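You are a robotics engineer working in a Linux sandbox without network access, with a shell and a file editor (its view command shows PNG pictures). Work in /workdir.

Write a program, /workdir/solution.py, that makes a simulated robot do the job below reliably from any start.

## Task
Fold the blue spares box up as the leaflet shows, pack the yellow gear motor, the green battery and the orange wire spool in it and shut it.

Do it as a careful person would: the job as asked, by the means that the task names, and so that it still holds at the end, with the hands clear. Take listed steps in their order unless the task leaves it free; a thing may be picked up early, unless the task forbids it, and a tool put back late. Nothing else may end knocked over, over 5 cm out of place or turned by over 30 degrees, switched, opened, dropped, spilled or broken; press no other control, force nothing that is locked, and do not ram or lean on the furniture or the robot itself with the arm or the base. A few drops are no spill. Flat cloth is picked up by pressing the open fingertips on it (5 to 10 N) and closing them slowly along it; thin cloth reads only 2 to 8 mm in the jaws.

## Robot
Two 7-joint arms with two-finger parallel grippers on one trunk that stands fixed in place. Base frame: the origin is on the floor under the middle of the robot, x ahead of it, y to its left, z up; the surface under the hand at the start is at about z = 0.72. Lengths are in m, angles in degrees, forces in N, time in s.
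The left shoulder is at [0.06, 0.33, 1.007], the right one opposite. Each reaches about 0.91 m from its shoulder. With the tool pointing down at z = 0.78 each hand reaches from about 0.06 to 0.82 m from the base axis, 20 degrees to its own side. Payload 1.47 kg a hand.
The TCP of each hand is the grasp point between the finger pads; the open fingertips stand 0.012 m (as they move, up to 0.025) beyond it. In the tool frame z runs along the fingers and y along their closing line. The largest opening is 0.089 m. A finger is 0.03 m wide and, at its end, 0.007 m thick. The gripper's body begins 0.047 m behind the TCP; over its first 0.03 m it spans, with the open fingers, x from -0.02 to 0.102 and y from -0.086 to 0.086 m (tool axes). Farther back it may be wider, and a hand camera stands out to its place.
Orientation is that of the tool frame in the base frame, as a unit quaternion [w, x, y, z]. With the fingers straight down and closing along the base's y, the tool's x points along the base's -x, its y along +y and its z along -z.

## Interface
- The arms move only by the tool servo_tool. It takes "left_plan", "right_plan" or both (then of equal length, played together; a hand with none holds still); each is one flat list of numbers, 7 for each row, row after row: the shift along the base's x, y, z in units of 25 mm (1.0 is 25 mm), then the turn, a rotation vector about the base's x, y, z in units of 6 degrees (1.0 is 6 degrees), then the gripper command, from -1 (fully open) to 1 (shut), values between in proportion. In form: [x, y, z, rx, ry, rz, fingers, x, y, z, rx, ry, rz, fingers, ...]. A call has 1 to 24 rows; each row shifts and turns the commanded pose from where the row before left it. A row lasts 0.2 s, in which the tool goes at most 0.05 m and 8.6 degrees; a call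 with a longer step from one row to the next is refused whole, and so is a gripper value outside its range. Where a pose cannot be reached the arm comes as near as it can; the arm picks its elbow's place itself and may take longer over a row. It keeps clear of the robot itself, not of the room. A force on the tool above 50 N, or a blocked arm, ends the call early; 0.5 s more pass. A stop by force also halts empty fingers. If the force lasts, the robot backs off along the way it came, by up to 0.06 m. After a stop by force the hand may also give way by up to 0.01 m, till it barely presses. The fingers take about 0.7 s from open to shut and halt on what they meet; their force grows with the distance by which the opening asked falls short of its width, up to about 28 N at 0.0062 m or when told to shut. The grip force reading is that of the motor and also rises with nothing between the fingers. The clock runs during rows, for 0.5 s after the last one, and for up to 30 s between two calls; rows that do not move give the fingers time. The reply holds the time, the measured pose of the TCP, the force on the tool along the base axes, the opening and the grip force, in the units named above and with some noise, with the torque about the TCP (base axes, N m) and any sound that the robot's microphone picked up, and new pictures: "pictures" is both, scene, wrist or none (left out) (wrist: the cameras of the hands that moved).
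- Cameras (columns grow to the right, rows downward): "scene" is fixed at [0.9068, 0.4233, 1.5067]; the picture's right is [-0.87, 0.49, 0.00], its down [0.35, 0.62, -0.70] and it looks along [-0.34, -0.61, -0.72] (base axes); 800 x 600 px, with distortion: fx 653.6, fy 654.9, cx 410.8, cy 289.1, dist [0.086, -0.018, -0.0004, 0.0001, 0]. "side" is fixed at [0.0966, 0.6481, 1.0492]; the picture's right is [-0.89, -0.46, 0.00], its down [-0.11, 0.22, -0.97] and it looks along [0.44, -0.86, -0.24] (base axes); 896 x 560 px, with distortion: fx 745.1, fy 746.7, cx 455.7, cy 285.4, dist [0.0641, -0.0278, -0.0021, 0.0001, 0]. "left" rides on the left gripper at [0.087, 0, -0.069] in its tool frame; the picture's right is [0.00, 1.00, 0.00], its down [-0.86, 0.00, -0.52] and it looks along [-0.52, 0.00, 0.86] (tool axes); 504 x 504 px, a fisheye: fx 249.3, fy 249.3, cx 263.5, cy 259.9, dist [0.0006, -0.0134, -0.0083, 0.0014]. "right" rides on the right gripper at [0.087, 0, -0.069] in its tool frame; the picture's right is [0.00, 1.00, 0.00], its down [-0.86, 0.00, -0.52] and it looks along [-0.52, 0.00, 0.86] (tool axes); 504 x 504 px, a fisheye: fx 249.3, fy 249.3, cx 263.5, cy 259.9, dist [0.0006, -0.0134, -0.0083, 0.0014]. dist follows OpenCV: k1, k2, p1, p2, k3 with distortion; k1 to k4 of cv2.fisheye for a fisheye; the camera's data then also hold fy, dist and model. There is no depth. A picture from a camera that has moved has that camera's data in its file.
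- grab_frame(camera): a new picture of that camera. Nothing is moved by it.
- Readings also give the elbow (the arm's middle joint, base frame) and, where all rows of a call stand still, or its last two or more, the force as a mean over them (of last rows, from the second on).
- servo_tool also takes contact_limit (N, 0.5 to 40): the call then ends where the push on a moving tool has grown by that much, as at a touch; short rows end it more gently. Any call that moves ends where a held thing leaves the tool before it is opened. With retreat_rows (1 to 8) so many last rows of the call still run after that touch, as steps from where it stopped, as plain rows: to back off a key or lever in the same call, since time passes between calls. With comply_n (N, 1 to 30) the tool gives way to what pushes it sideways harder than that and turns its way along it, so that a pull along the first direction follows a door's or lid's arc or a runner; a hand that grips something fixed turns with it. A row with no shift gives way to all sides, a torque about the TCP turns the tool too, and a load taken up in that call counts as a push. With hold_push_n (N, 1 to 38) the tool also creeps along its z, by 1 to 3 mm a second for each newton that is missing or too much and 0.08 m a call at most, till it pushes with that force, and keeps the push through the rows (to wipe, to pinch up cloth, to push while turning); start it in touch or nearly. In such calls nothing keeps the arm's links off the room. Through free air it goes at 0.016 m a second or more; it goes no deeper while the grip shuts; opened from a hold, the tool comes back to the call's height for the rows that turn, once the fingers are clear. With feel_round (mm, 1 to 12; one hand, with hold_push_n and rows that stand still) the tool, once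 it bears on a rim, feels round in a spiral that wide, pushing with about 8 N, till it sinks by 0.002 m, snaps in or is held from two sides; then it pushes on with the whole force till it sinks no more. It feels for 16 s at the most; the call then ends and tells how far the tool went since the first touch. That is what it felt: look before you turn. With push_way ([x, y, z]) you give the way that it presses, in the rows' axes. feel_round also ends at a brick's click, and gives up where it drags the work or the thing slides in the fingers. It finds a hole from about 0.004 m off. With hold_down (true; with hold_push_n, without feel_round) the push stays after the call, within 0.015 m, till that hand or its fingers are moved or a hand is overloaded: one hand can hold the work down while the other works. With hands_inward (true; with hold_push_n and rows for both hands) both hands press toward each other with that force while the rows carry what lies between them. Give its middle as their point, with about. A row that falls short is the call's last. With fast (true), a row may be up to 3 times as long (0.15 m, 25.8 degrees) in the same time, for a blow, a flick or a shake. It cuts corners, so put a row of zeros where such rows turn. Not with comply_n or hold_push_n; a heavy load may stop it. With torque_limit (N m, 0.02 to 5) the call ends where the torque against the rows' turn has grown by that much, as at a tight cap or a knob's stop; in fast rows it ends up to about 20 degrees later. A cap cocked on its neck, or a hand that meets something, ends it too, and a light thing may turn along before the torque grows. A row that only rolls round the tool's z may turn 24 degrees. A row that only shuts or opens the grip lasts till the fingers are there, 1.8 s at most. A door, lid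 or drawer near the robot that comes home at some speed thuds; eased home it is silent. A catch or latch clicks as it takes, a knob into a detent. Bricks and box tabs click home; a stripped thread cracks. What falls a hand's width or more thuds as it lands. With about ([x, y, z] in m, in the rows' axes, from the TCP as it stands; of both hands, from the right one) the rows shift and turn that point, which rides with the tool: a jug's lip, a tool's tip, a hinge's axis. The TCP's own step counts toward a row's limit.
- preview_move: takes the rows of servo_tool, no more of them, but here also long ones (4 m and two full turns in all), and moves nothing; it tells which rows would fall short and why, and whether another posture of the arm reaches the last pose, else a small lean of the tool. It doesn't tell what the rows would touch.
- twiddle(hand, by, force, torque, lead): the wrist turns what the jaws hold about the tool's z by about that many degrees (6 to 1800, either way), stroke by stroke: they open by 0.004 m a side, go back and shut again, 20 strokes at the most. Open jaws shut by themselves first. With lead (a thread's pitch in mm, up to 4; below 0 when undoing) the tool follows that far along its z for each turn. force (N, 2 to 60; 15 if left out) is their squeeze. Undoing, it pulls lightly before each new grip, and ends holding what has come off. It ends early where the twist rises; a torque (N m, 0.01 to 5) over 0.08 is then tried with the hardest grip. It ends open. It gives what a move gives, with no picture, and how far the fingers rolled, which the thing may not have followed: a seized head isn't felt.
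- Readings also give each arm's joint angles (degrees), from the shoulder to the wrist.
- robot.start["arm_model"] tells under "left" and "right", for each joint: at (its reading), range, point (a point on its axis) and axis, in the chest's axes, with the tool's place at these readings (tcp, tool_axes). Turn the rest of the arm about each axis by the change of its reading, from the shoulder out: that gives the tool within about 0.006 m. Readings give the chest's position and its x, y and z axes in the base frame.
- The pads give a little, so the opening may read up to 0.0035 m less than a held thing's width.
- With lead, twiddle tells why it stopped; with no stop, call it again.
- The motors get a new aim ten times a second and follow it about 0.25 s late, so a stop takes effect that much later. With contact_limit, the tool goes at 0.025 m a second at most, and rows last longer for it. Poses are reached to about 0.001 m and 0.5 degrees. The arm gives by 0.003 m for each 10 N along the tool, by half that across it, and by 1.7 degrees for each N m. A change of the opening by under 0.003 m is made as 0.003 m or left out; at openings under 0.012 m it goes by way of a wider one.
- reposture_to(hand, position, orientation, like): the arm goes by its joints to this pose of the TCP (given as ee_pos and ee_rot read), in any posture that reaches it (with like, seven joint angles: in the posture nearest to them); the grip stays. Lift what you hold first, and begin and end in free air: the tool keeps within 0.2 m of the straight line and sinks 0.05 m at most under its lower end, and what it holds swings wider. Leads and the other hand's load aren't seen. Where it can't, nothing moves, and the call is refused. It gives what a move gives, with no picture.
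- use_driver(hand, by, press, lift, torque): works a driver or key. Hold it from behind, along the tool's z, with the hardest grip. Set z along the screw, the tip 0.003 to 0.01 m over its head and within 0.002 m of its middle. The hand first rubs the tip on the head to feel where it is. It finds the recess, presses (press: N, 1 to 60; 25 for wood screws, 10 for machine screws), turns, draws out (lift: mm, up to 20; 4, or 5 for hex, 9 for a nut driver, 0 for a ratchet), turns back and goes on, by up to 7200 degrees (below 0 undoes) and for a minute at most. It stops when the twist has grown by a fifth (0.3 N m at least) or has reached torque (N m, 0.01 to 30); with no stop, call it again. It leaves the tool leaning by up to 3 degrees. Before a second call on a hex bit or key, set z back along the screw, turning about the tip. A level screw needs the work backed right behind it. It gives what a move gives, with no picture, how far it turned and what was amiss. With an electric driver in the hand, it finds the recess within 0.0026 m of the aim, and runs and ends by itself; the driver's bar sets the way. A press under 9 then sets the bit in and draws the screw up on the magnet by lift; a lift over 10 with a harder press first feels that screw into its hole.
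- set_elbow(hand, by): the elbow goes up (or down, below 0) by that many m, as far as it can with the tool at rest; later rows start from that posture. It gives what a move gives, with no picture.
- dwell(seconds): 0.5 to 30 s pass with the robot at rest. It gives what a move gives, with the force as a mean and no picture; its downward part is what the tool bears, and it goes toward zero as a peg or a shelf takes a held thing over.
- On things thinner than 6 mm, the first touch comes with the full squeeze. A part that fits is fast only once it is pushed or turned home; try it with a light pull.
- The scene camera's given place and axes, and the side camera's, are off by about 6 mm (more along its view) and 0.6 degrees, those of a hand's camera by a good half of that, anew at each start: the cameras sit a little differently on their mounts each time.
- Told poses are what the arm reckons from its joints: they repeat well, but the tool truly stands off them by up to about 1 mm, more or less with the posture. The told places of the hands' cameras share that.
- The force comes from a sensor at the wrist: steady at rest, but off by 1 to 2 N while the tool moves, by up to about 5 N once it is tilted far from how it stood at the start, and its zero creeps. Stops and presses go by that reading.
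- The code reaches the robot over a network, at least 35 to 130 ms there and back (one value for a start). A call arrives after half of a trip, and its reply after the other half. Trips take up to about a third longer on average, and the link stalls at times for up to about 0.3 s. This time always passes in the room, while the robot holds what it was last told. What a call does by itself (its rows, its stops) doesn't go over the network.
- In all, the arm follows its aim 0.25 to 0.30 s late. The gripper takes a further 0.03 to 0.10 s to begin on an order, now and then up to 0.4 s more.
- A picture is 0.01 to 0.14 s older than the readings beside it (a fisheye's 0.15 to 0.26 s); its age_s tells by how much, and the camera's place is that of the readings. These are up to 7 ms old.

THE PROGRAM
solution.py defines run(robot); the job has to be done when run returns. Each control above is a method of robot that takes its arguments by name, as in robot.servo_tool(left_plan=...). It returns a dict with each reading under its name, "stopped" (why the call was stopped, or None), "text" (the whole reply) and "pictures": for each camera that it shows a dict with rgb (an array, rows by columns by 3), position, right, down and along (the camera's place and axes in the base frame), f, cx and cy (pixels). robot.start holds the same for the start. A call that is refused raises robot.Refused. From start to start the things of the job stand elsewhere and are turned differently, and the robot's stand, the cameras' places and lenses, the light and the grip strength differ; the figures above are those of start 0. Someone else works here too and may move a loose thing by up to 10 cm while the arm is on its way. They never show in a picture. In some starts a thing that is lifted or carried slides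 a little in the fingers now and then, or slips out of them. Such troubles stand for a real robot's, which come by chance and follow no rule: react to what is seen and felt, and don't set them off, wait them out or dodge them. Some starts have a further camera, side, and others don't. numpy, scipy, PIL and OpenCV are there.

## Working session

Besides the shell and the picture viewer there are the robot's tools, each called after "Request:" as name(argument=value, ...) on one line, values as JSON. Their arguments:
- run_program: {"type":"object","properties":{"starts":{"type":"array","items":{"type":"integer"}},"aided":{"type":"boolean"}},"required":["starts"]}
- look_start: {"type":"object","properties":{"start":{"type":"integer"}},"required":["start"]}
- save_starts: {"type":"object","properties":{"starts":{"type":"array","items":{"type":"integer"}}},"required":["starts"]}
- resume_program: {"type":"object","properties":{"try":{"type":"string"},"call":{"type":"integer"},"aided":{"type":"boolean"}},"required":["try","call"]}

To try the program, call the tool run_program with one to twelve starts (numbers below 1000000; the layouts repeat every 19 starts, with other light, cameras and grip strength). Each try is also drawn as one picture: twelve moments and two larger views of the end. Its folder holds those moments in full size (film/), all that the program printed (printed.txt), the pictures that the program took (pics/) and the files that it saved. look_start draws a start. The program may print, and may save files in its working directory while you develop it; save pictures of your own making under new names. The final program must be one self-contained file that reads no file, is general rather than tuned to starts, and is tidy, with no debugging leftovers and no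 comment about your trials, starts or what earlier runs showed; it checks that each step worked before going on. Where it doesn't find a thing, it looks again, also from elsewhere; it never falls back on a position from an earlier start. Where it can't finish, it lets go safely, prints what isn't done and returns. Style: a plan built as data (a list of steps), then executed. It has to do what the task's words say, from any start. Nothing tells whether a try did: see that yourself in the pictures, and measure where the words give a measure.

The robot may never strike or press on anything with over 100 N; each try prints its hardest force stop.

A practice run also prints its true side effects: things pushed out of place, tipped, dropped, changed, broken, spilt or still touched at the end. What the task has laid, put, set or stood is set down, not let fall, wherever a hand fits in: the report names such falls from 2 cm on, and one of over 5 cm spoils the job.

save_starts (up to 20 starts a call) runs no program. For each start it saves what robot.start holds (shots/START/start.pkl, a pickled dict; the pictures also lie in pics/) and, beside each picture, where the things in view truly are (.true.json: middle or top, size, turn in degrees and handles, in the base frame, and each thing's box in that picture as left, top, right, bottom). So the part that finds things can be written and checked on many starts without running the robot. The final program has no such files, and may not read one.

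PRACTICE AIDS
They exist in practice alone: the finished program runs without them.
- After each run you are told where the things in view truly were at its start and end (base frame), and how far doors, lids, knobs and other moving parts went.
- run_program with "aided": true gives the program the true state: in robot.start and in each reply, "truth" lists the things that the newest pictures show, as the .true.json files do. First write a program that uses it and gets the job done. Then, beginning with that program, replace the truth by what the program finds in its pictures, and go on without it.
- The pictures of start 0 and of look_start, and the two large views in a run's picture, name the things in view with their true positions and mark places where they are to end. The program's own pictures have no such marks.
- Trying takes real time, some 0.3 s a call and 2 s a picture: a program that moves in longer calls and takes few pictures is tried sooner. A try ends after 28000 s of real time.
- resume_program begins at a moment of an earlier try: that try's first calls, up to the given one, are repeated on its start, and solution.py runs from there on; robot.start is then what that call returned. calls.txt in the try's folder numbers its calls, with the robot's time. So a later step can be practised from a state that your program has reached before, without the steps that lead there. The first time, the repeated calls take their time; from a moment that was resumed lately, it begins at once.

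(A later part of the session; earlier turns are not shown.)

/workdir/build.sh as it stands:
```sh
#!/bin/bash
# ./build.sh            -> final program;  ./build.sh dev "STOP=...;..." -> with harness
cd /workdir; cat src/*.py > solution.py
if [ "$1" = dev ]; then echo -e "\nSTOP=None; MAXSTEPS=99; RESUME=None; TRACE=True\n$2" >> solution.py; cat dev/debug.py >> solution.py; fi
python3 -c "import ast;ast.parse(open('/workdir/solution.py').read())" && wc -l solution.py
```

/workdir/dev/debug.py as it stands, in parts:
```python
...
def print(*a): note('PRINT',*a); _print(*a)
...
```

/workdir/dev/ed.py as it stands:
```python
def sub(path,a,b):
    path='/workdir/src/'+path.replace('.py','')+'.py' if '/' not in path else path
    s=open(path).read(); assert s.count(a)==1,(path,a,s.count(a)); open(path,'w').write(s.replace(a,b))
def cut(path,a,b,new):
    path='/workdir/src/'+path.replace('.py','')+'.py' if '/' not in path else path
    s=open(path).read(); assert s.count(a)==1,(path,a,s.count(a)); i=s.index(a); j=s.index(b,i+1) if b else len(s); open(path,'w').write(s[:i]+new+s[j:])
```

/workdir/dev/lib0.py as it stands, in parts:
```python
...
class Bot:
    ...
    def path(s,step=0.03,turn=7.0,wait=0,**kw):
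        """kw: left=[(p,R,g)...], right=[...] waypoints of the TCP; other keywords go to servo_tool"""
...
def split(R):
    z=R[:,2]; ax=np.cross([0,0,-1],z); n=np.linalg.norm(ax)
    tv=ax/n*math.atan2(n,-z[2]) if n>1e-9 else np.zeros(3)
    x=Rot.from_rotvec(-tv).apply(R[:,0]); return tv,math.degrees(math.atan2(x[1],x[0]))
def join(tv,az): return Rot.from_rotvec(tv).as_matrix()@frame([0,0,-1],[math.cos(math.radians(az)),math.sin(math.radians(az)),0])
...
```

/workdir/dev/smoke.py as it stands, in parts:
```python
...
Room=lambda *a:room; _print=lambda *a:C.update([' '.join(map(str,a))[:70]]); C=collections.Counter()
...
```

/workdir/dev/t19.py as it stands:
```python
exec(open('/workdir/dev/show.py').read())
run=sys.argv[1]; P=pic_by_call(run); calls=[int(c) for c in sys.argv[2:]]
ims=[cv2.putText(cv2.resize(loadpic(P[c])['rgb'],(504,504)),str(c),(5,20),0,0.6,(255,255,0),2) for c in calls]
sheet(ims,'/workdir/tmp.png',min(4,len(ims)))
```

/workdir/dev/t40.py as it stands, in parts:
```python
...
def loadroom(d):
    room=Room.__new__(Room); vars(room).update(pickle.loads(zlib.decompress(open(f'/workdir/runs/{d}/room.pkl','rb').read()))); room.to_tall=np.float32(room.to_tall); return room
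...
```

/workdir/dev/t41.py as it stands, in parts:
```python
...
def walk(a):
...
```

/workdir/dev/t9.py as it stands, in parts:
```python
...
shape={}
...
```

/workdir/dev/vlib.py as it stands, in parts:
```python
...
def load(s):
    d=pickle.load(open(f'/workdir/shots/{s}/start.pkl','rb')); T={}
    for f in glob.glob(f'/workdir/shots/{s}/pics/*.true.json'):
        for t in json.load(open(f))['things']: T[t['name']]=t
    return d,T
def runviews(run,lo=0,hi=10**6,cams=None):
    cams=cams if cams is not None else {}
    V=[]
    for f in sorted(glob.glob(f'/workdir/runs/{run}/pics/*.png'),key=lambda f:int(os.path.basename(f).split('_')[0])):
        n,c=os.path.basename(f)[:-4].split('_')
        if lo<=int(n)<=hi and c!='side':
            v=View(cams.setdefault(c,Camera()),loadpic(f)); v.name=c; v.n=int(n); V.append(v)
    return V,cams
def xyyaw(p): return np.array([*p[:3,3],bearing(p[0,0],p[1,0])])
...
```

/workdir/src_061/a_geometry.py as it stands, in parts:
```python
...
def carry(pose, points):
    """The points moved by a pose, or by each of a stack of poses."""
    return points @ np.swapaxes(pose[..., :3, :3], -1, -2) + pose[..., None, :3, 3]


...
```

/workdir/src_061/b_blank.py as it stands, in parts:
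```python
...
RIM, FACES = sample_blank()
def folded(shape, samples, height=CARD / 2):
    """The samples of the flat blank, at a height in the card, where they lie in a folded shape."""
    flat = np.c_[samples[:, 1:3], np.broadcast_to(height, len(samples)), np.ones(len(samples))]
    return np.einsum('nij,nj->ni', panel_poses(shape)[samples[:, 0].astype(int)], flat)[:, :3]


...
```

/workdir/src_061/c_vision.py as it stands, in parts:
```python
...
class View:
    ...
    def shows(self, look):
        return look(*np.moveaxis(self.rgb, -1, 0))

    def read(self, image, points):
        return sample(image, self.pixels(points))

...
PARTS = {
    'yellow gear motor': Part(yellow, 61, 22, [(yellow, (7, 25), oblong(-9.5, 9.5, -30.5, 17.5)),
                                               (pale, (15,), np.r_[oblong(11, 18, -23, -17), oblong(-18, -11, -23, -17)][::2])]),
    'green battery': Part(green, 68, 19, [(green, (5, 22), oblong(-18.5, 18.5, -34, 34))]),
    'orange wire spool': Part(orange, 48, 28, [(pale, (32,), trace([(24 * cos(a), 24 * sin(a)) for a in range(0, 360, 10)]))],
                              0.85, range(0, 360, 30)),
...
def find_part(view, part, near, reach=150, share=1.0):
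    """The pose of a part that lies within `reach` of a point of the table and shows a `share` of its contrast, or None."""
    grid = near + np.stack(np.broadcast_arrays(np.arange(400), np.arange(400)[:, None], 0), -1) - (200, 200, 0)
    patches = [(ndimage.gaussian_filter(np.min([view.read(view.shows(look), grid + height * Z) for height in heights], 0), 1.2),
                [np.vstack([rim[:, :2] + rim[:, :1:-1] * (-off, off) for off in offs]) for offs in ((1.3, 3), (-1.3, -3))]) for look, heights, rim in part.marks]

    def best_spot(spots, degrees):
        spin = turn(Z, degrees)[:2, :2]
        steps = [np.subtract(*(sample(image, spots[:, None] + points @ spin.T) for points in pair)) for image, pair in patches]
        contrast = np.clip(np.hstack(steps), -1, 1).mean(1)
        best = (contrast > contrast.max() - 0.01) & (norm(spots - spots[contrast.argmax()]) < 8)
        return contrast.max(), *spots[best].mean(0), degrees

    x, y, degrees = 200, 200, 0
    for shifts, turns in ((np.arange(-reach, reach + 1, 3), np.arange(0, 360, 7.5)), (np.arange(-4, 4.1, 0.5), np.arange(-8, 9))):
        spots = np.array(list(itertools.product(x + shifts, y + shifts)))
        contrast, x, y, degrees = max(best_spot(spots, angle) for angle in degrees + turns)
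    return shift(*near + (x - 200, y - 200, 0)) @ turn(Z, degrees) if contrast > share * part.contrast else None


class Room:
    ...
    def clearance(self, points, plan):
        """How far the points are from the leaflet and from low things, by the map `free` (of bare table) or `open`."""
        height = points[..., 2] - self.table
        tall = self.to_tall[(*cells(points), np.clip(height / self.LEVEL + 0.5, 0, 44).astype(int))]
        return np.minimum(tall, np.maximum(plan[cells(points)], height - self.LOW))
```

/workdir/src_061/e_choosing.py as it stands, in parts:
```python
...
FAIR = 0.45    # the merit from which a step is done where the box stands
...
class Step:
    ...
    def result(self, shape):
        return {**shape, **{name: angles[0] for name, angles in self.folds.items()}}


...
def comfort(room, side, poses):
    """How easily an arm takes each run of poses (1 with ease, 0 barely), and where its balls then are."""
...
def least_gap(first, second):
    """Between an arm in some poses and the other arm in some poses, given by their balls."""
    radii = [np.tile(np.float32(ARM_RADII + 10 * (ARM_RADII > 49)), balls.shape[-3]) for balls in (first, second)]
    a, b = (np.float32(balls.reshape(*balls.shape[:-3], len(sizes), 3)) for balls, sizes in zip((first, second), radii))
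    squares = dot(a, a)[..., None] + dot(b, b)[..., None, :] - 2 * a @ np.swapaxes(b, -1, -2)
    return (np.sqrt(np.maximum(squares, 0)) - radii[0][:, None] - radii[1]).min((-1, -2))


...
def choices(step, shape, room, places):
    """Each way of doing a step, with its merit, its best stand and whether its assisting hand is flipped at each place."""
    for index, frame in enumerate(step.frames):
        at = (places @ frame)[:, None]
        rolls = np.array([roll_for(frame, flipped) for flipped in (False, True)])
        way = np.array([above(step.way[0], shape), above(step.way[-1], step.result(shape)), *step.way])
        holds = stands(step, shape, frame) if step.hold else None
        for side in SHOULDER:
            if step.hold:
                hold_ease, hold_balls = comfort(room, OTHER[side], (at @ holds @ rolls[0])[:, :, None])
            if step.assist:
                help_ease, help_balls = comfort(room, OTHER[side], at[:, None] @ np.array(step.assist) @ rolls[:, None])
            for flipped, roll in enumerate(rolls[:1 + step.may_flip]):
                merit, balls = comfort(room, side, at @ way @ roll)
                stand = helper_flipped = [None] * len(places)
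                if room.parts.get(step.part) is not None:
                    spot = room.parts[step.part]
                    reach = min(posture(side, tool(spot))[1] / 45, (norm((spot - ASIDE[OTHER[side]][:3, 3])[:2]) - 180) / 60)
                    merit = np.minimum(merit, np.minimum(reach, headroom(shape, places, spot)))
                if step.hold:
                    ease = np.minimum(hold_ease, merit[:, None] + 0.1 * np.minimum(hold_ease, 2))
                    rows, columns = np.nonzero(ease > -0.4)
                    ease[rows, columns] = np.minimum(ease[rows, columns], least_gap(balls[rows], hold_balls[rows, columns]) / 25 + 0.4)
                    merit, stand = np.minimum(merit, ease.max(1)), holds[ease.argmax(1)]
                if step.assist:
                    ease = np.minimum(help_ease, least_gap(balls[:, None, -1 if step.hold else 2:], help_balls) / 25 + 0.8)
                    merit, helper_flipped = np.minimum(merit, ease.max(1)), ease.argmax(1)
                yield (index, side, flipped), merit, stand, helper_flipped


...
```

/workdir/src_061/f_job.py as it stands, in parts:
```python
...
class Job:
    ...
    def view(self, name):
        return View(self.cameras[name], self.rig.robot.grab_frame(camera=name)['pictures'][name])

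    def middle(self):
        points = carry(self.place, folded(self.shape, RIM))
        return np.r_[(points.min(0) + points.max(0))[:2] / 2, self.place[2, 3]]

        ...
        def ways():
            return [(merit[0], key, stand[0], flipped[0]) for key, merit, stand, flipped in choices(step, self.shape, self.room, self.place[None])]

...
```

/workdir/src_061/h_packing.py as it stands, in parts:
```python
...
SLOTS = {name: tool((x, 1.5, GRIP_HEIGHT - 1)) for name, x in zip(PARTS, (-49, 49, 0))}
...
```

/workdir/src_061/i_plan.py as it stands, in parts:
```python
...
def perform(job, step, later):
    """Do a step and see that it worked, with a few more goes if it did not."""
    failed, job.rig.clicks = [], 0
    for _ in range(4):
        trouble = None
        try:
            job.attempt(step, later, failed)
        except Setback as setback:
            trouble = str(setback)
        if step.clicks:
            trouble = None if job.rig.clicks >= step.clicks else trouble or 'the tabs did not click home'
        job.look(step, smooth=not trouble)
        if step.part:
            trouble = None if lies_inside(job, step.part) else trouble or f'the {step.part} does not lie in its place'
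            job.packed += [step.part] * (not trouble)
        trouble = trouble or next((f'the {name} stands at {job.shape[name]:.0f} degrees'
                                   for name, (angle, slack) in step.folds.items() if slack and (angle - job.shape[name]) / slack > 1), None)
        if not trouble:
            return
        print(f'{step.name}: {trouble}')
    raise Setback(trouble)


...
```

```bash
cd /workdir && sed -n 45,56p runs/061_start43/log.txt | cut -c1-250; echo; sed -n 55,86p runs/061_start56/log.txt | cut -c1-250; echo; awk '$1>=420 && $1<=432' runs/061_start43/trace.txt; echo; awk '$1>=636 && $1<=650' runs/061_start56/trace.txt;  echo; awk '$1>=478 && $1<=506' runs/061_start56/trace.txt
```

```text
 392   665   look [474.4 200.4 719.9  -1.6] err[ 0.1  0.1 -0.1 -0.4] [502  12] LS 88/91 LFE 87/90 LBE 90/96? RS 87/90? RFE 90/90 RBE 97/97? FW 88/89 WT 85/82 IW 95/97 BW 47/45? lid 1/2
 392   665 STEP lay the lid back
 395   671   over right [205   1] [41 42  1 67 30 73 79]
 402   682   crew left   merit [0.7] [ 0.4  0.4 -0.9]  hold F [-0.   0.7 24.2]
 417   712   look [474.8 200.9 719.9  -1.8] err[ 0.1  0.2 -0.1 -0.2] [621   0] LS 88/91 LFE 87/90 LBE 90/95? RS 87/90? RFE 90/90 RBE 97/97? FW 88/89 WT 85/82 IW 95/97 BW 9/8? lid -2/-0
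 417   712 STEP fold the right wing
 420   718   over right [128   0] [ 61  56   0  62 -16  34 119]
 427   730    !! stopped in row 4 (right hand): the arm was blocked (hand on something outside); the commanded pose is now the measured one
 431   735   crew left   merit [0.7] [ 0.4  0.4 -0.8]  hold F [-1.  -2.9 26.1]
 473   804   look [475.2 203.7 719.9  -1.6] err[-0.2 -0.1 -0.1 -0.2] [674   0] LS 88/91 LFE 87/90 LBE 90/95? RS 87/90? RFE 90/90 RBE 97/97? FW 88/89 WT 85/82 IW 95/97 BW 10/9? lid -2/0 RW 94/94
 473   804 STEP fold the left wing
 473   804   slide ((0, 'left', 0), 6, array([595.2,  83.7, 719.9,  28.4]), array([0.6, 0.7, 1. , 1. , 0.8, 0.5, 0.5])) 1.5s

 436   744   crew left   merit [0.6] None hflip hold F 
 439   751   over right [237   1] [54 55  0 52  0 72 24]
 464   805   look [438.1 287.4 720.3  29.8] err[0.8 0.9 0.3 0.2] [573   1] RS 89/91? RFE 92/90? RBE 95/96 LS 89/91 LFE 91/90 LBE 91/95? FW 90/89 WT 84/81 IW 95/98 BW 44/45? lid 2/1
 464   805 STEP lay the lid back
 464   805   slide ((1, 'right', 0), 10, array([398.1, 207.4, 720.3, -45.2]), array([ 0.8, -1. ,  0.5,  0.9,  0.8,  1. ,  1. ,  1. ,  0.1])) 2.7s
 468   815   over right [168   0] [ 61  39   0  67   0  72 -57]
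 480   834   look [398.7 207.6 720.3 -45.4] err[0.2 0.9 0.3 0.1] [603  18] RS 89/91 RFE 92/90 RBE 95/96 LS 89/91? LFE 91/90? LBE 91/95? FW 90/89 WT 84/81 IW 95/98 BW 43/44? lid 2/1
 483   840   over right [170   1] [ 62  25   3  97 -38  51 -91]
 490   852   crew left   merit [0.9] [ 0.4 -0.4 -0.9]  hold F [ 0.6 -0.4 24. ]
 505   884   look [399.  209.5 720.3 -45.4] err[-0.6  1.4  0.3 -0.1] [615   2] RS 89/91 RFE 92/90 RBE 95/96? LS 89/91? LFE 91/90? LBE 91/95 FW 90/89 WT 84/81 IW 95/98 BW 6/8? lid 1/-1
 505   884 STEP fold the right wing
 505   884   slide ((0, 'right', 0), 8, array([279. , 249.5, 720.3, -90.4]), array([ 1. ,  0.6, -0.4, -0.9,  0.8,  1. ,  1. , -1. ])) 2.0s
 509   894   over right [150   2] [49 35  1 85  0 58  6]
 521   911   look [279.3 249.9 720.3 -90.5] err[-1.2  1.6  0.3 -0.2] [563   1] RS 89/91 RFE 92/90 RBE 95/96 LS 89/91 LFE 91/90 LBE 91/95 FW 90/89? WT 84/81 IW 95/98? BW 6/8? lid 1/-1?
 524   918   over left [152   0] [-27   0  21 140  40  51 144]
 531   929   crew right   merit [1.] [ 0.5  0.  -0.9]  hold F [-0.4 -0.9 32.9]
 569   997   look [279.6 250.4 720.3 -90.3] err[-1.7  1.6  0.3 -0.3] [549   1] RS 89/90 RFE 92/90 RBE 95/95 LS 89/90 LFE 91/90 LBE 91/95 FW 90/89? WT 84/81 IW 95/98? BW 8/9? lid 1/-0? RW 90/93
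 569   997 STEP fold the left wing
 572  1000   over right [154   0] [ 44  48   2  68  31  65 -13]
 579  1012   crew left  mirror merit [0.6] [ 0.4 -0.4 -0.9]  hold F [ 1.   0.3 32. ]
 618  1080   look [280.2 249.9 720.3 -90.3] err[-0.6  1.5  0.3  0. ] [544   1] RS 89/90 RFE 92/90 RBE 95/95 LS 89/90 LFE 91/90 LBE 91/95 FW 90/89? WT 84/81 IW 95/98? BW 9/10? lid 1/0? RW 90/93 LW 93/94
 618  1080 STEP fold the tuck
 618  1080   slide ((0, 'right', 0), 6, array([360.2, 209.9, 720.3, -45.3]), array([0.9, 0.7, 1. , 1. , 1. , 0.1])) 1.9s
 622  1087   over right [116   2] [ 64  21   1 108   0  50  67]
 634  1104   look [360.8 209.6 720.3 -45.5] err[ 0.2  1.   0.3 -0. ] [662   1] RS 89/90 RFE 92/90 RBE 95/95 LS 89/90? LFE 91/90? LBE 91/95? FW 90/89 WT 84/81 IW 95/98 BW 11/10? lid -1/-0 RW 90/93? LW 93/94
 637  1108   over right [148   0] [53 47  0 75 28 35 34]
 644  1120    !! stopped in row 4 (right hand): the arm was blocked (hand on something outside); the commanded pose is now the measured one
 648  1126   crew left   merit [0.9] [ 0.4  0.4 -0.8]  hold F [-0.1  0.3 26.5]
 689  1193   look [361.5 211.1 720.3 -45.5] err[ 0.3  1.8  0.3 -0. ] [595   3] RS 89/90 RFE 92/90 RBE 95/95 LS 89/90? LFE 91/90? LBE 91/95? FW 90/89 WT 84/81 IW 95/98 BW 11/11? lid -0/0 RW 90/93? LW 93/94 tuck 59/57
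 689  1193 STEP stand the back wall up again
 689  1193   crew left   merit [0.7] None  hold F 
 692  1197   over right [167   3] [ 60  24   2 103   0  52 -71]

421 719.2 r 3 c-[-106.8    6.3   55.8] c+[-85.7 -15.1  55.7] F[-0.1 -0.  -0. ] g0.0 
422 721.6 r 9 c-[-107.     5.8   11.6] c+[-85.9 -15.6  11.5] F[ 0.2 -0.  -0. ] g0.0 
423 723.4 r 7 c-[-106.7    6.9    5.3] c+[-85.6 -14.5   5.2] F[ 0.2 -0.1  0.6] g0.0 STOP
424 724.8 r 4 c-[-105.9    8.3    4. ] c+[-84.8 -13.1   3.8] F[-1.9 -3.5  7.9] g0.0 
425 726.2 r 4 c-[-106.1    8.6    3.6] c+[-85.  -12.7   3.4] F[-3.7 -8.2 21.2] g0.0 
426 727.6 r 4 c-[-106.     8.6    3.5] c+[-84.9 -12.7   3.2] F[-2.4 -5.6 29.3] g0.0 
427 729.6 r 4 c-[-105.9    8.5    5.2] c+[-84.8 -12.9   4.9] F[ 0.2 -0.7 31.5] g0.0 STOP
428 731.0 r 4 c-[-105.    10.2    4.6] c+[-83.9 -11.2   4.2] F[-1.9 -3.8  7.6] g0.0 
429 732.4 r 4 c-[-105.1   10.2    4.1] c+[-84.  -11.1   3.7] F[-3.1 -6.8 16.9] g0.0 
430 733.8 r 4 c-[-105.2   10.2    4.3] c+[-84.1 -11.1   3.7] F[-0.4 -2.5 23. ] g0.0 
431 735.2 r 4 c-[-105.2   10.1    4.4] c+[-84.1 -11.2   3.7] F[-1.  -2.9 26.1] g0.0 

636 1108.3 r 2 c-[-78.4  10.7 110.1] c+[-57.2 -10.6 110.2] F[ 0.4  0.2 -0.7] g0.0 
638 1109.8 r 3 c-[-79.3  10.6  56.4] c+[-58.1 -10.6  56.2] F[0.2 0.3 0.4] g0.0 
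639 1112.2 r 9 c-[-79.1  10.2  12.5] c+[-57.9 -11.   12.3] F[-0.1 -0.2  0.5] g0.0 
640 1114.1 r 7 c-[-78.9  11.2   5. ] c+[-57.7 -10.1   4.8] F[ 0.1 -0.3  1.4] g0.0 STOP
641 1115.5 r 4 c-[-77.4  11.    3.5] c+[-56.2 -10.2   3.5] F[-5.4 -1.1 10.8] g0.0 
642 1117.0 r 4 c-[-77.6  11.1   3.1] c+[-56.4 -10.1   3.3] F[-8.  -1.5 22.3] g0.0 
643 1118.4 r 4 c-[-77.6  11.    2.9] c+[-56.3 -10.2   3.2] F[-6.4 -0.6 31.7] g0.0 
644 1120.3 r 4 c-[-77.4  11.1   5. ] c+[-56.2 -10.1   5.4] F[-0.   1.1 32.6] g0.0 STOP
645 1121.8 r 4 c-[-76.1  11.5   3.9] c+[-54.8  -9.7   4.4] F[-4.2 -1.   9.1] g0.0 
646 1123.2 r 4 c-[-76.1  11.3   3.3] c+[-54.8  -9.8   4. ] F[-5.8 -0.8 18.5] g0.0 
647 1124.6 r 4 c-[-76.1  11.3   3.2] c+[-54.9  -9.9   4. ] F[-4.9  0.2 25.7] g0.0 
648 1126.1 r 4 c-[-76.1  11.3   3.2] c+[-54.9  -9.9   4.1] F[-0.1  0.3 26.5] g0.0 
650 1129.8 l 2 c-[ 39.7   0.5 109.9] c+[ 69.7   0.6 110.7] F[-0.  0. -0.] g0.0 

482 840.1 r 2 c-[-51.1 -19.4 185.3] c+[-69.4  -1.1 170.3] F[-0.2  0.2 -0.6] g0.0 
484 842.7 r 5 c-[-52.7 -17.3  63.4] c+[-71.1   1.2  48.6] F[-0.3 -0.2 -0.2] g0.0 
485 845.0 r 8 c-[-51.8 -17.7  24.5] c+[-70.2   0.7   9.6] F[ 0.  -0.  -0.5] g0.0 
486 846.6 r 7 c-[-52.3 -18.   17.6] c+[-70.6   0.4   2.7] F[0.6 0.3 0.3] g0.0 STOP
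487 848.0 r 4 c-[-50.8 -17.3  17.2] c+[-69.1   1.1   2.3] F[-2.9 -0.8  8.9] g0.0 
488 849.5 r 4 c-[-50.7 -17.3  17.1] c+[-68.9   1.2   2.1] F[-4.4 -1.4 17.7] g0.0 
489 850.9 r 4 c-[-50.9 -17.3  17.1] c+[-68.9   1.2   2. ] F[-3.2 -1.4 24. ] g0.0 
490 852.3 r 4 c-[-50.9 -17.3  17.2] c+[-68.9   1.3   2. ] F[ 0.6 -0.4 24. ] g0.0 
492 856.7 l 2 c-[106.3   0.5 177.5] c+[ 76.3   0.4 177.3] F[0.6 0.1 0.5] g0.0 
493 860.1 l 14 c-[114.5  -0.3  14.8] c+[84.5 -0.2 15. ] F[0.7 0.6 2. ] g0.0 
494 862.0 l 6 c-[110.9  -0.2   2.9] c+[80.9 -0.   3.1] F[-0.4 -0.3  0.8] g0.0 STOP
496 872.6 l 7 c-[522.1 328.7 897.2] c+[500.7 307.8 897.4] F[-0.2 -0.2 -0.1] g0.0 
497 873.6 r 2 c-[418.3 203.  737.6] c+[392.4 203.2 722.6] F[-0.3 -2.1  9.4] g0.0 
498 875.7 r 7 c-[417.4 201.5 897.9] c+[391.4 201.7 883. ] F[ 0.2  0.1 -0.8] g0.0 
500 880.0 r 2 c-[417.1 201.3 905.3] c+[391.1 201.5 890.4] F[-0.1  0.3 -0.2] g0.0 
```

```bash
cd /workdir && cat runs/061_start56/printed.txt | head -30; sed -n 478,506p runs/061_start56/calls.txt | cut -c1-200; ls runs/061_start56/pics | wc -l
```

```text
478 834.5 s grab_frame
479 834.6 s grab_frame
480 834.7 s grab_frame
481 838.5 s reposture_to
482 840.1 s servo_tool
483 840.2 s grab_frame
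484 842.7 s servo_tool
485 845.0 s servo_tool
486 846.6 s servo_tool
487 848.0 s servo_tool
488 849.5 s servo_tool
489 850.9 s servo_tool
490 852.3 s servo_tool
491 855.6 s reposture_to
492 856.7 s servo_tool
493 860.1 s servo_tool
494 862.0 s servo_tool
495 870.6 s dwell
496 872.6 s servo_tool
497 873.6 s servo_tool
498 875.7 s servo_tool
499 879.0 s reposture_to
500 880.0 s servo_tool
501 882.9 s reposture_to
502 884.0 s dwell
503 884.0 s grab_frame
504 884.1 s grab_frame
505 884.2 s grab_frame
506 889.6 s reposture_to
278
```

```bash
cd /workdir && python3 dev/t19.py 061_start56 478 479 503 504 && ls runs/061_start56/film && cat dev/t40.py | head -30
```

```text
00_0s.png
01_73s.png
02_147s.png
03_260s.png
04_459s.png
05_571s.png
06_787s.png
07_960s.png
08_1163s.png
09_1287s.png
10_1399s.png
11_1479s.png
exec(open('/workdir/dev/vlib.py').read())
import zlib,sys
def loadroom(d):
    room=Room.__new__(Room); vars(room).update(pickle.loads(zlib.decompress(open(f'/workdir/runs/{d}/room.pkl','rb').read()))); room.to_tall=np.float32(room.to_tall); return room
def loadstate(d,n):
    st=pickle.load(open(f'/workdir/runs/{d}/state_{n}.pkl','rb')); every=SIDE_STEPS+LATER_STEPS
    return st,[s for n in st['plan'] for s in every if s.name==n]
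if __name__=='__main__':
    d,n=sys.argv[1],int(sys.argv[2]); room=loadroom(d); st,steps=loadstate(d,n); room.parts=st['parts']; shape=st['shape']; place=st['place']
    print(steps[0].name,xyyaw(place))
    rim=folded(shape,RIM[::4])
    for yaw in range(-180,180,15):
        P=np.array([shift(x,y,720)@turn(Z,yaw) for x in range(260,640,20) for y in range(-100,460,20)])
        ok=room.clearance(carry(P,rim),room.free).min(-1)>8
        if ok.any():
            m=merits(steps[:1],shape,room,P[ok])[0]; print(yaw,ok.sum(),(m>0.3).sum(),m.max().round(2),P[ok][m.argmax()][:2,3])
        else: print(yaw,'none')
```

View /workdir/tmp.png

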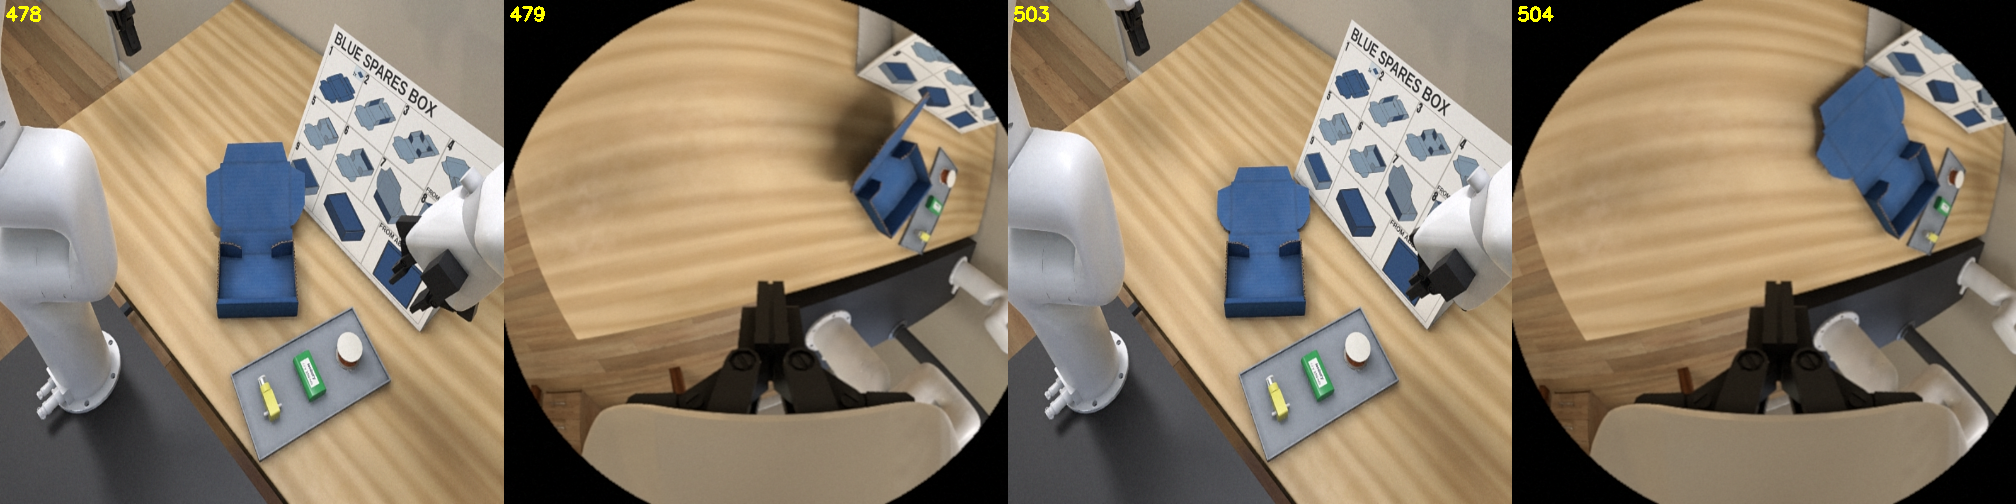

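```bash
cd /workdir && cat dev/vlib.py | head -30; cat dev/t41.py; cat > dev/t43.py <<'EOF'
import sys; sys.argv=sys.argv[:1]
__name__='x'
exec(open('/workdir/dev/t40.py').read())
import glob,os
for d in sorted(glob.glob('/workdir/runs/061_start*')+glob.glob('/workdir/runs/058_start*')):
    d=os.path.basename(d); room=loadroom(d); out=[]
    for f in sorted(glob.glob(f'/workdir/runs/{d}/state_*.pkl'),key=lambda f:int(f.split('_')[-1][:-4])):
        st=pickle.load(open(f,'rb'))
        out.append(room.clearance(carry(st['place'],folded(st['shape'],RIM[::4])),room.open).min())
    print(d,np.int32(out))
EOF
python3 dev/t43.py
```

```text
import glob,json,pickle,os,time
from PIL import Image
src=''.join(open('/workdir/src/'+f).read() for f in sorted(os.listdir('/workdir/src')) if f.endswith('.py'))
exec(compile(src,'all.py','exec'))
np.set_printoptions(suppress=True,linewidth=200,precision=2)
def loadpic(path):
    p=json.load(open(path.replace('.png','.json'))); p['rgb']=np.array(Image.open(path).convert('RGB')); return p
def load(s):
    d=pickle.load(open(f'/workdir/shots/{s}/start.pkl','rb')); T={}
    for f in glob.glob(f'/workdir/shots/{s}/pics/*.true.json'):
        for t in json.load(open(f))['things']: T[t['name']]=t
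    return d,T
def runviews(run,lo=0,hi=10**6,cams=None):
    cams=cams if cams is not None else {}
    V=[]
    for f in sorted(glob.glob(f'/workdir/runs/{run}/pics/*.png'),key=lambda f:int(os.path.basename(f).split('_')[0])):
        n,c=os.path.basename(f)[:-4].split('_')
        if lo<=int(n)<=hi and c!='side':
            v=View(cams.setdefault(c,Camera()),loadpic(f)); v.name=c; v.n=int(n); V.append(v)
    return V,cams
def xyyaw(p): return np.array([*p[:3,3],bearing(p[0,0],p[1,0])])
def draw(view,place,shape,scale=2,crop=True):
    im=cv2.resize(view.lens['rgb'],None,fx=scale,fy=scale,interpolation=cv2.INTER_CUBIC)
    w,f,sp,n=view.silhouette(place,shape); off,ag=view.edges(sp,n,2)
    for p,o,a in zip(sp,off,ag): cv2.circle(im,tuple(np.int32(np.rint((p+0.5)*scale-0.5))),1,(0,255,0) if np.isfinite(o) else (255,0,0) if a else (255,255,0),-1)
    if crop and len(sp):
        c=(sp.min(0)+sp.max(0))/2*scale; r=(sp.max(0)-sp.min(0)).max()/2*scale+20
        im=cv2.warpAffine(im,np.float32([[250/r,0,250-c[0]*250/r],[0,250/r,250-c[1]*250/r]]),(500,500),flags=cv2.INTER_AREA)
    return im
def sheet(ims,path,n=4):
"""planner only: walk the plan on recorded rooms"""
__name__='x'
exec(open('/workdir/dev/t40.py').read())
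from multiprocessing import Pool
def walk(a):
    d,seed=a
    n=min(int(f.split('_')[-1][:-4]) for f in glob.glob(f'/workdir/runs/{d}/state_*.pkl'))
    room=loadroom(d); st,steps=loadstate(d,n); room.parts=st['parts']; shape={}; place=st['place']; out=[]; slides=0; low=9; packed=False
    if seed:
        rng=np.random.default_rng(seed)
        for _ in range(200):
            p=shift(*rng.uniform(-70,70,2))@place@turn(Z,rng.uniform(-15,15))
            if room.clearance(carry(p,folded({},RIM[::4])),room.free).min()>0: place=p; break
        steps[:2]=sorted(SIDE_STEPS,key=lambda s:-merits([s],{},room,place[None]).item())
    for i,s in enumerate(steps):
        m=merits([s],shape,room,place[None]).item()
        if m<0.45:
            fr=[f for nme,f in SIDES.items() if shape.get(nme,0)>72]; grip=shift(z=15*packed)@SIDE_GRIP
            plan=plan_slide(steps[i:],shape,room,place,[f@grip for f in fr] or [tool((0,0,9)),tool((0,0,9),90)],bool(fr))
            if plan: place=plan[3][-1]; slides+=1; out.append('>'); m=merits([s],shape,room,place[None]).item()
        out.append('%.1f'%m); low=min(low,m); shape=s.result(shape); packed|=bool(s.part)
    return d,seed,slides,low,' '.join(out).replace('1.0','1').replace('0.','.').replace('> ','>')
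runs=[f'057_start{s}' for s in range(24,31)]+[f'058_start{s}' for s in range(31,43)]
import __main__; __main__.walk=walk; walk.__module__='__main__'
with Pool(os.cpu_count()) as p: R=p.map(walk,[(d,int(sys.argv[1]) if len(sys.argv)>1 else 0) for d in runs],1)
for r in R: print(r[0][4:],r[2],'%.2f'%r[3],r[4])
print('slides',sum(r[2] for r in R),'lows',np.sort([r[3] for r in R]))
058_start31 [ 10  10  65 116 116 120  25  25  25  69  69  69  69  82  89 122 122 122 122]
058_start32 [20 20 20 20 18 18 72 72 72 61 61 63 63 41 53 36 36 36 36]
058_start33 [ 15  14  20  51  51  51  21  21  18 100 100  98 103  55  55  55  55  55  55]
058_start34 [ 42  42  77  80  76  76  76  76  81 100 100 100 105 109 109  70  70  70  70]
058_start35 [72 76 49 49 49 49 49 55 49 80 80 80 47 49 49 52 52 52 52]
058_start36 [ 20  20  20  25  25  69  69  69  69  80  11  10  11  90  95 120  36  36  30]
058_start37 [14 15 10 15 10 10]
058_start38 [ 60  60  80 121 121 121 121 120 120 133 133 133 132  40  35  40  40  40  40]
058_start39 [ 51  51  25  45  45  45  35  35  35  95 100  70  70  15  15  20  20  20  20]
058_start40 [15 15 44 44 44 44 45 46 46 50 80 85 85 85 85 85 85 85 85]
058_start41 [ 14  14 150 150 170 170  25  30  30  76  45  46  46  46  46  50  46  46  46]
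058_start42 [ 30  30  70  70  70  70  70  70  70 110 105 110 121  30  30  30  30  30  30]
061_start43 [ 42  42  50  50  50  50  50  45  50 150 150 150 155  15  15  15  15  15  15]
061_start44 [76 99 99 99 93 96 67 67 67 42 44 42 44 15 15 15 15 15 15]
061_start45 [ 20  20  70  26  26  26  26  26  26  96  93  94 101 101  22  49  49  49  49]
061_start46 [ 10  10  94  94  94  94  60  60  60 105 105 105 105  15  15  15  15  15  15]
061_start47 [ 54  58 158 155 155 158 101 103 103 107 107 107 107  57  57  57  57  61  57]
061_start48 [ 50  50  35  35  35  40  15  15  10  95  95  95  95 120 120 100 100 100 100]
061_start49 [ 50  50  50  50  50  45  45  45  45 154 150 154 154 154 154 154 152 154 152]
061_start51 [22 18 15 15 33 33 33 33 33 39 22 22 22 44 58 85 85 85 85]
061_start55 [20 20 25 25 25 15 72 77 77 74 36 31 36 25 25 29 29 29 29]
061_start56 [ 14  15  10  15  41  42  10  10  10  60  60 -15  35  40  29  29  29  29  29]
061_start60 [ 15  20  20  47  51  51  51  47  51 150 150 150 152  50  50  50  50  50  50]
061_start61 [ 30  30  30  30  30  30  30  30  30 114 112 112 112 112 107 107 107 107 107]
```

```bash
cd /workdir && nproc && time python3 dev/t41.py > /tmp/before0.txt; python3 - <<'EOF'
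exec(open('/workdir/dev/ed.py').read())
sub('e_choosing','''    for index, frame in enumerate(step.frames):
        at = (places @ frame)[:, None]
''','''    space = room.clearance(carry(places, folded(step.result(shape), RIM[::4])), room.open).min(-1)
    for index, frame in enumerate(step.frames):
        at = (places @ frame)[:, None]
''')
sub('e_choosing','''                merit, balls = comfort(room, side, at @ way @ roll)
                stand = helper_flipped = [None] * len(places)
''','''                merit, balls = comfort(room, side, at @ way @ roll)
                merit = np.minimum(merit, (space + 5) / 15)
                stand = helper_flipped = [None] * len(places)
''')
EOF
time python3 dev/t41.py > /tmp/after0.txt; cat /tmp/before0.txt; diff /tmp/before0.txt /tmp/after0.txt
```

```text
2
start24 2 0.49 1 .5 1 .7 .7 1 1 1 >.7 1 .7 .8 >.6 .7 1 1 .8 .7 .5
start25 5 0.49 1 .7 1 >1 1 >.6 1 1 >.7 .9 .9 1 >1 .9 .5 >1 1 1 1
start26 5 0.48 1 >.8 >.9 .7 1 .6 1 1 .5 >1 .9 >1 >.7 .7 1 1 .9 1 .9
start27 4 0.47 .5 >.9 1 .9 1 >1 1 .8 >.8 .5 .5 .6 >.8 .5 .5 1 1 1 .5
start28 4 0.71 .8 >.9 .7 1 1 >1 1 1 >.7 1 .8 1 >.9 .7 1 1 1 1 .7
start29 6 0.49 1 >.9 >1 1 1 >1 1 1 .5 >1 .9 .8 >1 .9 >1 1 1 1 .7
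start30 1 0.50 1 .8 1 .5 .9 .5 1 1 >.8 .8 .7 .7 .5 .5 .8 1 1 1 .7
start31 5 0.52 .6 >.9 >1 1 1 >1 1 1 >.8 1 .6 .8 >1 1 .5 .7 .7 .5 .7
start32 3 0.53 .5 .5 1 >.9 1 .6 1 1 >.8 >.9 .8 .8 .7 .6 .9 1 1 1 .9
start33 4 0.49 .6 .5 >1 .9 1 >1 1 1 >.8 .9 .5 .8 >.5 .9 .6 .6 1 1 .6
start34 3 0.49 .8 .5 .8 .9 .5 .7 1 1 >.6 1 .8 .6 >1 .7 >1 1 1 1 .5
start35 3 0.47 .8 >.8 1 1 .5 1 1 1 >.8 .5 .6 .7 .5 >.9 1 1 1 1 1
start36 6 0.50 1 .5 .7 1 >1 >1 1 .9 >.8 >1 .8 .9 >1 1 >1 1 1 1 .8
start37 9 0.49 .9 >.7 >1 >1 1 >1 .5 .8 >.8 .5 >.8 >1 .7 >.9 .8 1 1 1 >1
start38 3 0.53 1 >.7 >1 .6 .9 .5 1 1 >.6 .6 .8 .9 .6 .6 .6 1 .5 1 .7
start39 5 0.48 .6 >.9 .7 1 1 >1 1 .9 >.8 1 .5 .8 >.9 .5 >1 1 .9 .9 .9
start40 3 0.54 1 >.9 1 .8 .7 1 1 1 >.8 >1 .9 .7 .7 .6 1 1 1 1 .5
start41 3 0.49 >.9 .5 1 .5 >1 .5 1 1 .5 1 .7 .7 >.9 .6 .8 1 1 1 .5
start42 3 0.53 .8 >.8 1 .6 1 .5 1 1 >.8 1 .8 1 >1 .9 .6 1 1 1 .5
slides 77 lows [0.47 0.47 0.48 0.48 0.49 0.49 0.49 0.49 0.49 0.49 0.49 0.5  0.5  0.52 0.53 0.53 0.53 0.54 0.71]
14c14
< start37 9 0.49 .9 >.7 >1 >1 1 >1 .5 .8 >.8 .5 >.8 >1 .7 >.9 .8 1 1 1 >1
---
> start37 9 0.49 .9 >.7 >1 >1 1 >1 .5 .8 >.8 .5 >1 >1 .7 >.9 .8 1 1 1 >1
real	2m0.244s
user	3m31.680s
sys	0m21.389s

real	1m55.026s
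user	3m23.794s
sys	0m20.098s
```

```bash
cd /workdir && ./build.sh && awk 'length>132 {print FILENAME":"FNR": "length": "$0}' src/*.py; python3 -m pyflakes solution.py 2>&1 | head; python3 - <<'EOF'
import ast,re,collections
s=open('/workdir/solution.py').read(); t=ast.parse(s)
names=[n.name for n in ast.walk(t) if isinstance(n,(ast.FunctionDef,ast.ClassDef))]+[x.id for n in t.body if isinstance(n,ast.Assign) for g in n.targets for x in ast.walk(g) if isinstance(x,ast.Name)]
print([n for n in names if len(re.findall(r'\b'+n+r'\b',s))<2])
EOF
```

```text
1519 solution.py
src/c_vision.py:245: 161:                 [np.vstack([rim[:, :2] + rim[:, :1:-1] * (-off, off) for off in offs]) for offs in ((1.3, 3), (-1.3, -3))]) for look, heights, rim in part.marks]
src/c_vision.py:275: 135:             wood, seen, shine = (total + view.read(image, grid) for total, image in ((wood, plain), (seen, lit), (shine, plain * red)))
src/c_vision.py:281: 134:         taken = ndimage.binary_opening((wood < 0.4 * seen + 0.01) & ~blank, iterations=2, border_value=1) | (grid[..., 0] < self.edge)
src/e_choosing.py:97: 135:                     ease[rows, columns] = np.minimum(ease[rows, columns], least_gap(balls[rows], hold_balls[rows, columns]) / 25 + 0.4)
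src/e_choosing.py:120: 133:     clear, resting = (np.array([room.clearance(carry(row, rim), plan).min(-1) for row in places]) for plan in (room.open, room.free))
src/e_choosing.py:147: 138:         ranking = 1.5 * table[0] + 4 * np.minimum(table[0], FAIR) + outlook.min(0) + outlook.mean(0) - 0.001 * effort - 0.2 * (effort > 0)
src/f_job.py:201: 147:             return [(merit[0], key, stand[0], flipped[0]) for key, merit, stand, flipped in choices(step, self.shape, self.room, self.place[None])]
src/f_job.py:205: 134:         _, key, stand, helper_flipped = max(ways(), key=lambda way: (min(way[0], 0.3), min(way[0], 1.5) - 0.5 * failed.count(way[1])))
src/h_packing.py:101: 146:             return abs(middle[0] - SLOTS[name][0, 3]) < 7 and abs(middle[1] - 3) < 12 and (len(part.grips) > 2 or abs(ends[0, 0] - middle[0]) < 8)
src/i_plan.py:61: 140:                                    for name, (angle, slack) in step.folds.items() if slack and (angle - job.shape[name]) / slack > 1), None)
python3.13: No module named pyflakes
[]
```

```bash
cd /workdir && python3 - <<'EOF'
exec(open('/workdir/dev/ed.py').read())
sub('c_vision','''    patches = [(ndimage.gaussian_filter(np.min([view.read(view.shows(look), grid + height * Z) for height in heights], 0), 1.2),
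                [np.vstack([rim[:, :2] + rim[:, :1:-1] * (-off, off) for off in offs]) for offs in ((1.3, 3), (-1.3, -3))]) for look, heights, rim in part.marks]
''','''    patches = []
    for look, heights, rim in part.marks:
        image = np.min([view.read(view.shows(look), grid + height * Z) for height in heights], 0)
        within, without = (np.vstack([rim[:, :2] + rim[:, :1:-1] * (-off, off) for off in offs]) for offs in ((1.3, 3), (-1.3, -3)))
        patches.append((ndimage.gaussian_filter(image, 1.2), (within, without)))
''')
sub('c_vision','''            wood, seen, shine = (total + view.read(image, grid) for total, image in ((wood, plain), (seen, lit), (shine, plain * red)))
''','''            wood += view.read(plain, grid)
            seen += view.read(lit, grid)
            shine += view.read(plain * red, grid)
''')
sub('c_vision','''        taken = ndimage.binary_opening((wood < 0.4 * seen + 0.01) & ~blank, iterations=2, border_value=1) | (grid[..., 0] < self.edge)
''','''        taken = ndimage.binary_opening((wood < 0.4 * seen + 0.01) & ~blank, iterations=2, border_value=1)
        taken |= grid[..., 0] < self.edge
''')
sub('e_choosing','''                    ease[rows, columns] = np.minimum(ease[rows, columns], least_gap(balls[rows], hold_balls[rows, columns]) / 25 + 0.4)
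''','''                    gaps = least_gap(balls[rows], hold_balls[rows, columns])
                    ease[rows, columns] = np.minimum(ease[rows, columns], gaps / 25 + 0.4)
''')
sub('e_choosing','''    clear, resting = (np.array([room.clearance(carry(row, rim), plan).min(-1) for row in places]) for plan in (room.open, room.free))
''','''    clear, resting = (np.array([room.clearance(carry(row, rim), plan).min(-1) for row in places])
                      for plan in (room.open, room.free))
''')
sub('e_choosing','''        ranking = 1.5 * table[0] + 4 * np.minimum(table[0], FAIR) + outlook.min(0) + outlook.mean(0) - 0.001 * effort - 0.2 * (effort > 0)
        nodes = nodes[np.argsort(-ranking)[:count]]
''','''        gain = 1.5 * table[0] + 4 * np.minimum(table[0], FAIR) + outlook.min(0) + outlook.mean(0)
        nodes = nodes[np.argsort(0.001 * effort + 0.2 * (effort > 0) - gain)[:count]]
''')
sub('f_job','''            return [(merit[0], key, stand[0], flipped[0]) for key, merit, stand, flipped in choices(step, self.shape, self.room, self.place[None])]
''','''            return [(merit[0], key, stand[0], flipped[0])
                    for key, merit, stand, flipped in choices(step, self.shape, self.room, self.place[None])]

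        def appeal(way):
            return min(way[0], 0.3), min(way[0], 1.5) - 0.5 * failed.count(way[1])
''')
sub('f_job','''max(ways(), key=lambda way: (min(way[0], 0.3), min(way[0], 1.5) - 0.5 * failed.count(way[1])))''','''max(ways(), key=appeal)''')
sub('h_packing','''            return abs(middle[0] - SLOTS[name][0, 3]) < 7 and abs(middle[1] - 3) < 12 and (len(part.grips) > 2 or abs(ends[0, 0] - middle[0]) < 8)
''','''            straight = len(part.grips) > 2 or abs(ends[0, 0] - middle[0]) < 8
            return straight and abs(middle[0] - SLOTS[name][0, 3]) < 7 and abs(middle[1] - 3) < 12
''')
sub('i_plan','''        trouble = trouble or next((f'the {name} stands at {job.shape[name]:.0f} degrees'
                                   for name, (angle, slack) in step.folds.items() if slack and (angle - job.shape[name]) / slack > 1), None)
''','''        for name, (angle, slack) in step.folds.items():
            if slack and (angle - job.shape[name]) / slack > 1:
                trouble = trouble or f'the {name} stands at {job.shape[name]:.0f} degrees'
''')
EOF
./build.sh dev "" && python3 dev/smoke.py 0
cat > dev/t44.py <<'EOF'
"""vision of src against src_061 on recorded pictures"""
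import sys; sys.argv=sys.argv[:1]
exec(open('/workdir/dev/vlib.py').read())
old={}; exec(compile(''.join(open('/workdir/src_061/'+f).read() for f in sorted(os.listdir('/workdir/src_061')) if f.endswith('.py')),'old','exec'),old)
for run in ('061_start56','061_start43'):
    V,c=runviews(run,0,45); st=pickle.load(open(sorted(glob.glob(f'/workdir/runs/{run}/state_*.pkl'),key=lambda f:int(f.split('_')[-1][:-4]))[0],'rb'))
    a=Room(V,st['place']); b=old['Room'](V,st['place'])
    print(len(V),[np.array_equal(getattr(a,k),getattr(b,k)) for k in ('edge','free','open','to_tall','top')])
    for n,p in PARTS.items():
        for v in V[-3:]:
            f=find_part(v,p,a.parts[n]); g=old['find_part'](v,old['PARTS'][n],a.parts[n])
            print(n,None if f is None else xyyaw(f),(f is None and g is None) or np.allclose(f,g))
EOF
python3 dev/t44.py
```

```text
1645 solution.py
ok 1837 calls, 20 kinds of trouble
16 [True, True, True, True, True]
yellow gear motor [269.79  51.75 720.3  -22.5 ] True
yellow gear motor [266.34  55.4  720.3  -23.5 ] True
yellow gear motor [268.65  56.08 720.3  -28.5 ] True
green battery [348.41  18.08 720.3  -22.5 ] True
green battery [346.46  21.73 720.3  -21.5 ] True
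green battery [346.21  22.48 720.3  -21.5 ] True
orange wire spool [429.31 -12.92 720.3   -6.5 ] True
orange wire spool [427.54 -10.03 720.3    0.5 ] True
orange wire spool [427.06  -9.02 720.3   -6.5 ] True
16 [True, True, True, True, True]
yellow gear motor [515.65 -88.2  719.9  -10.5 ] True
yellow gear motor [518.45 -82.05 719.9  -12.  ] True
yellow gear motor [517.37 -81.38 719.9   -9.  ] True
green battery None True
green battery [ 602.42 -100.52  719.9   -12.  ] True
green battery [602.34 -99.18 719.9   -9.5 ] True
orange wire spool None True
orange wire spool [ 688.28 -118.11  719.9     0.5 ] True
orange wire spool [ 686.59 -116.71  719.9    -1.5 ] True
```

```bash
cd /workdir && ./build.sh && rm -rf src_062 && cp -r src src_062 && cp solution.py final_062.py && grep -n -i "truth\|open(\|pickle\|debug" solution.py
```

```text
1533 solution.py
```

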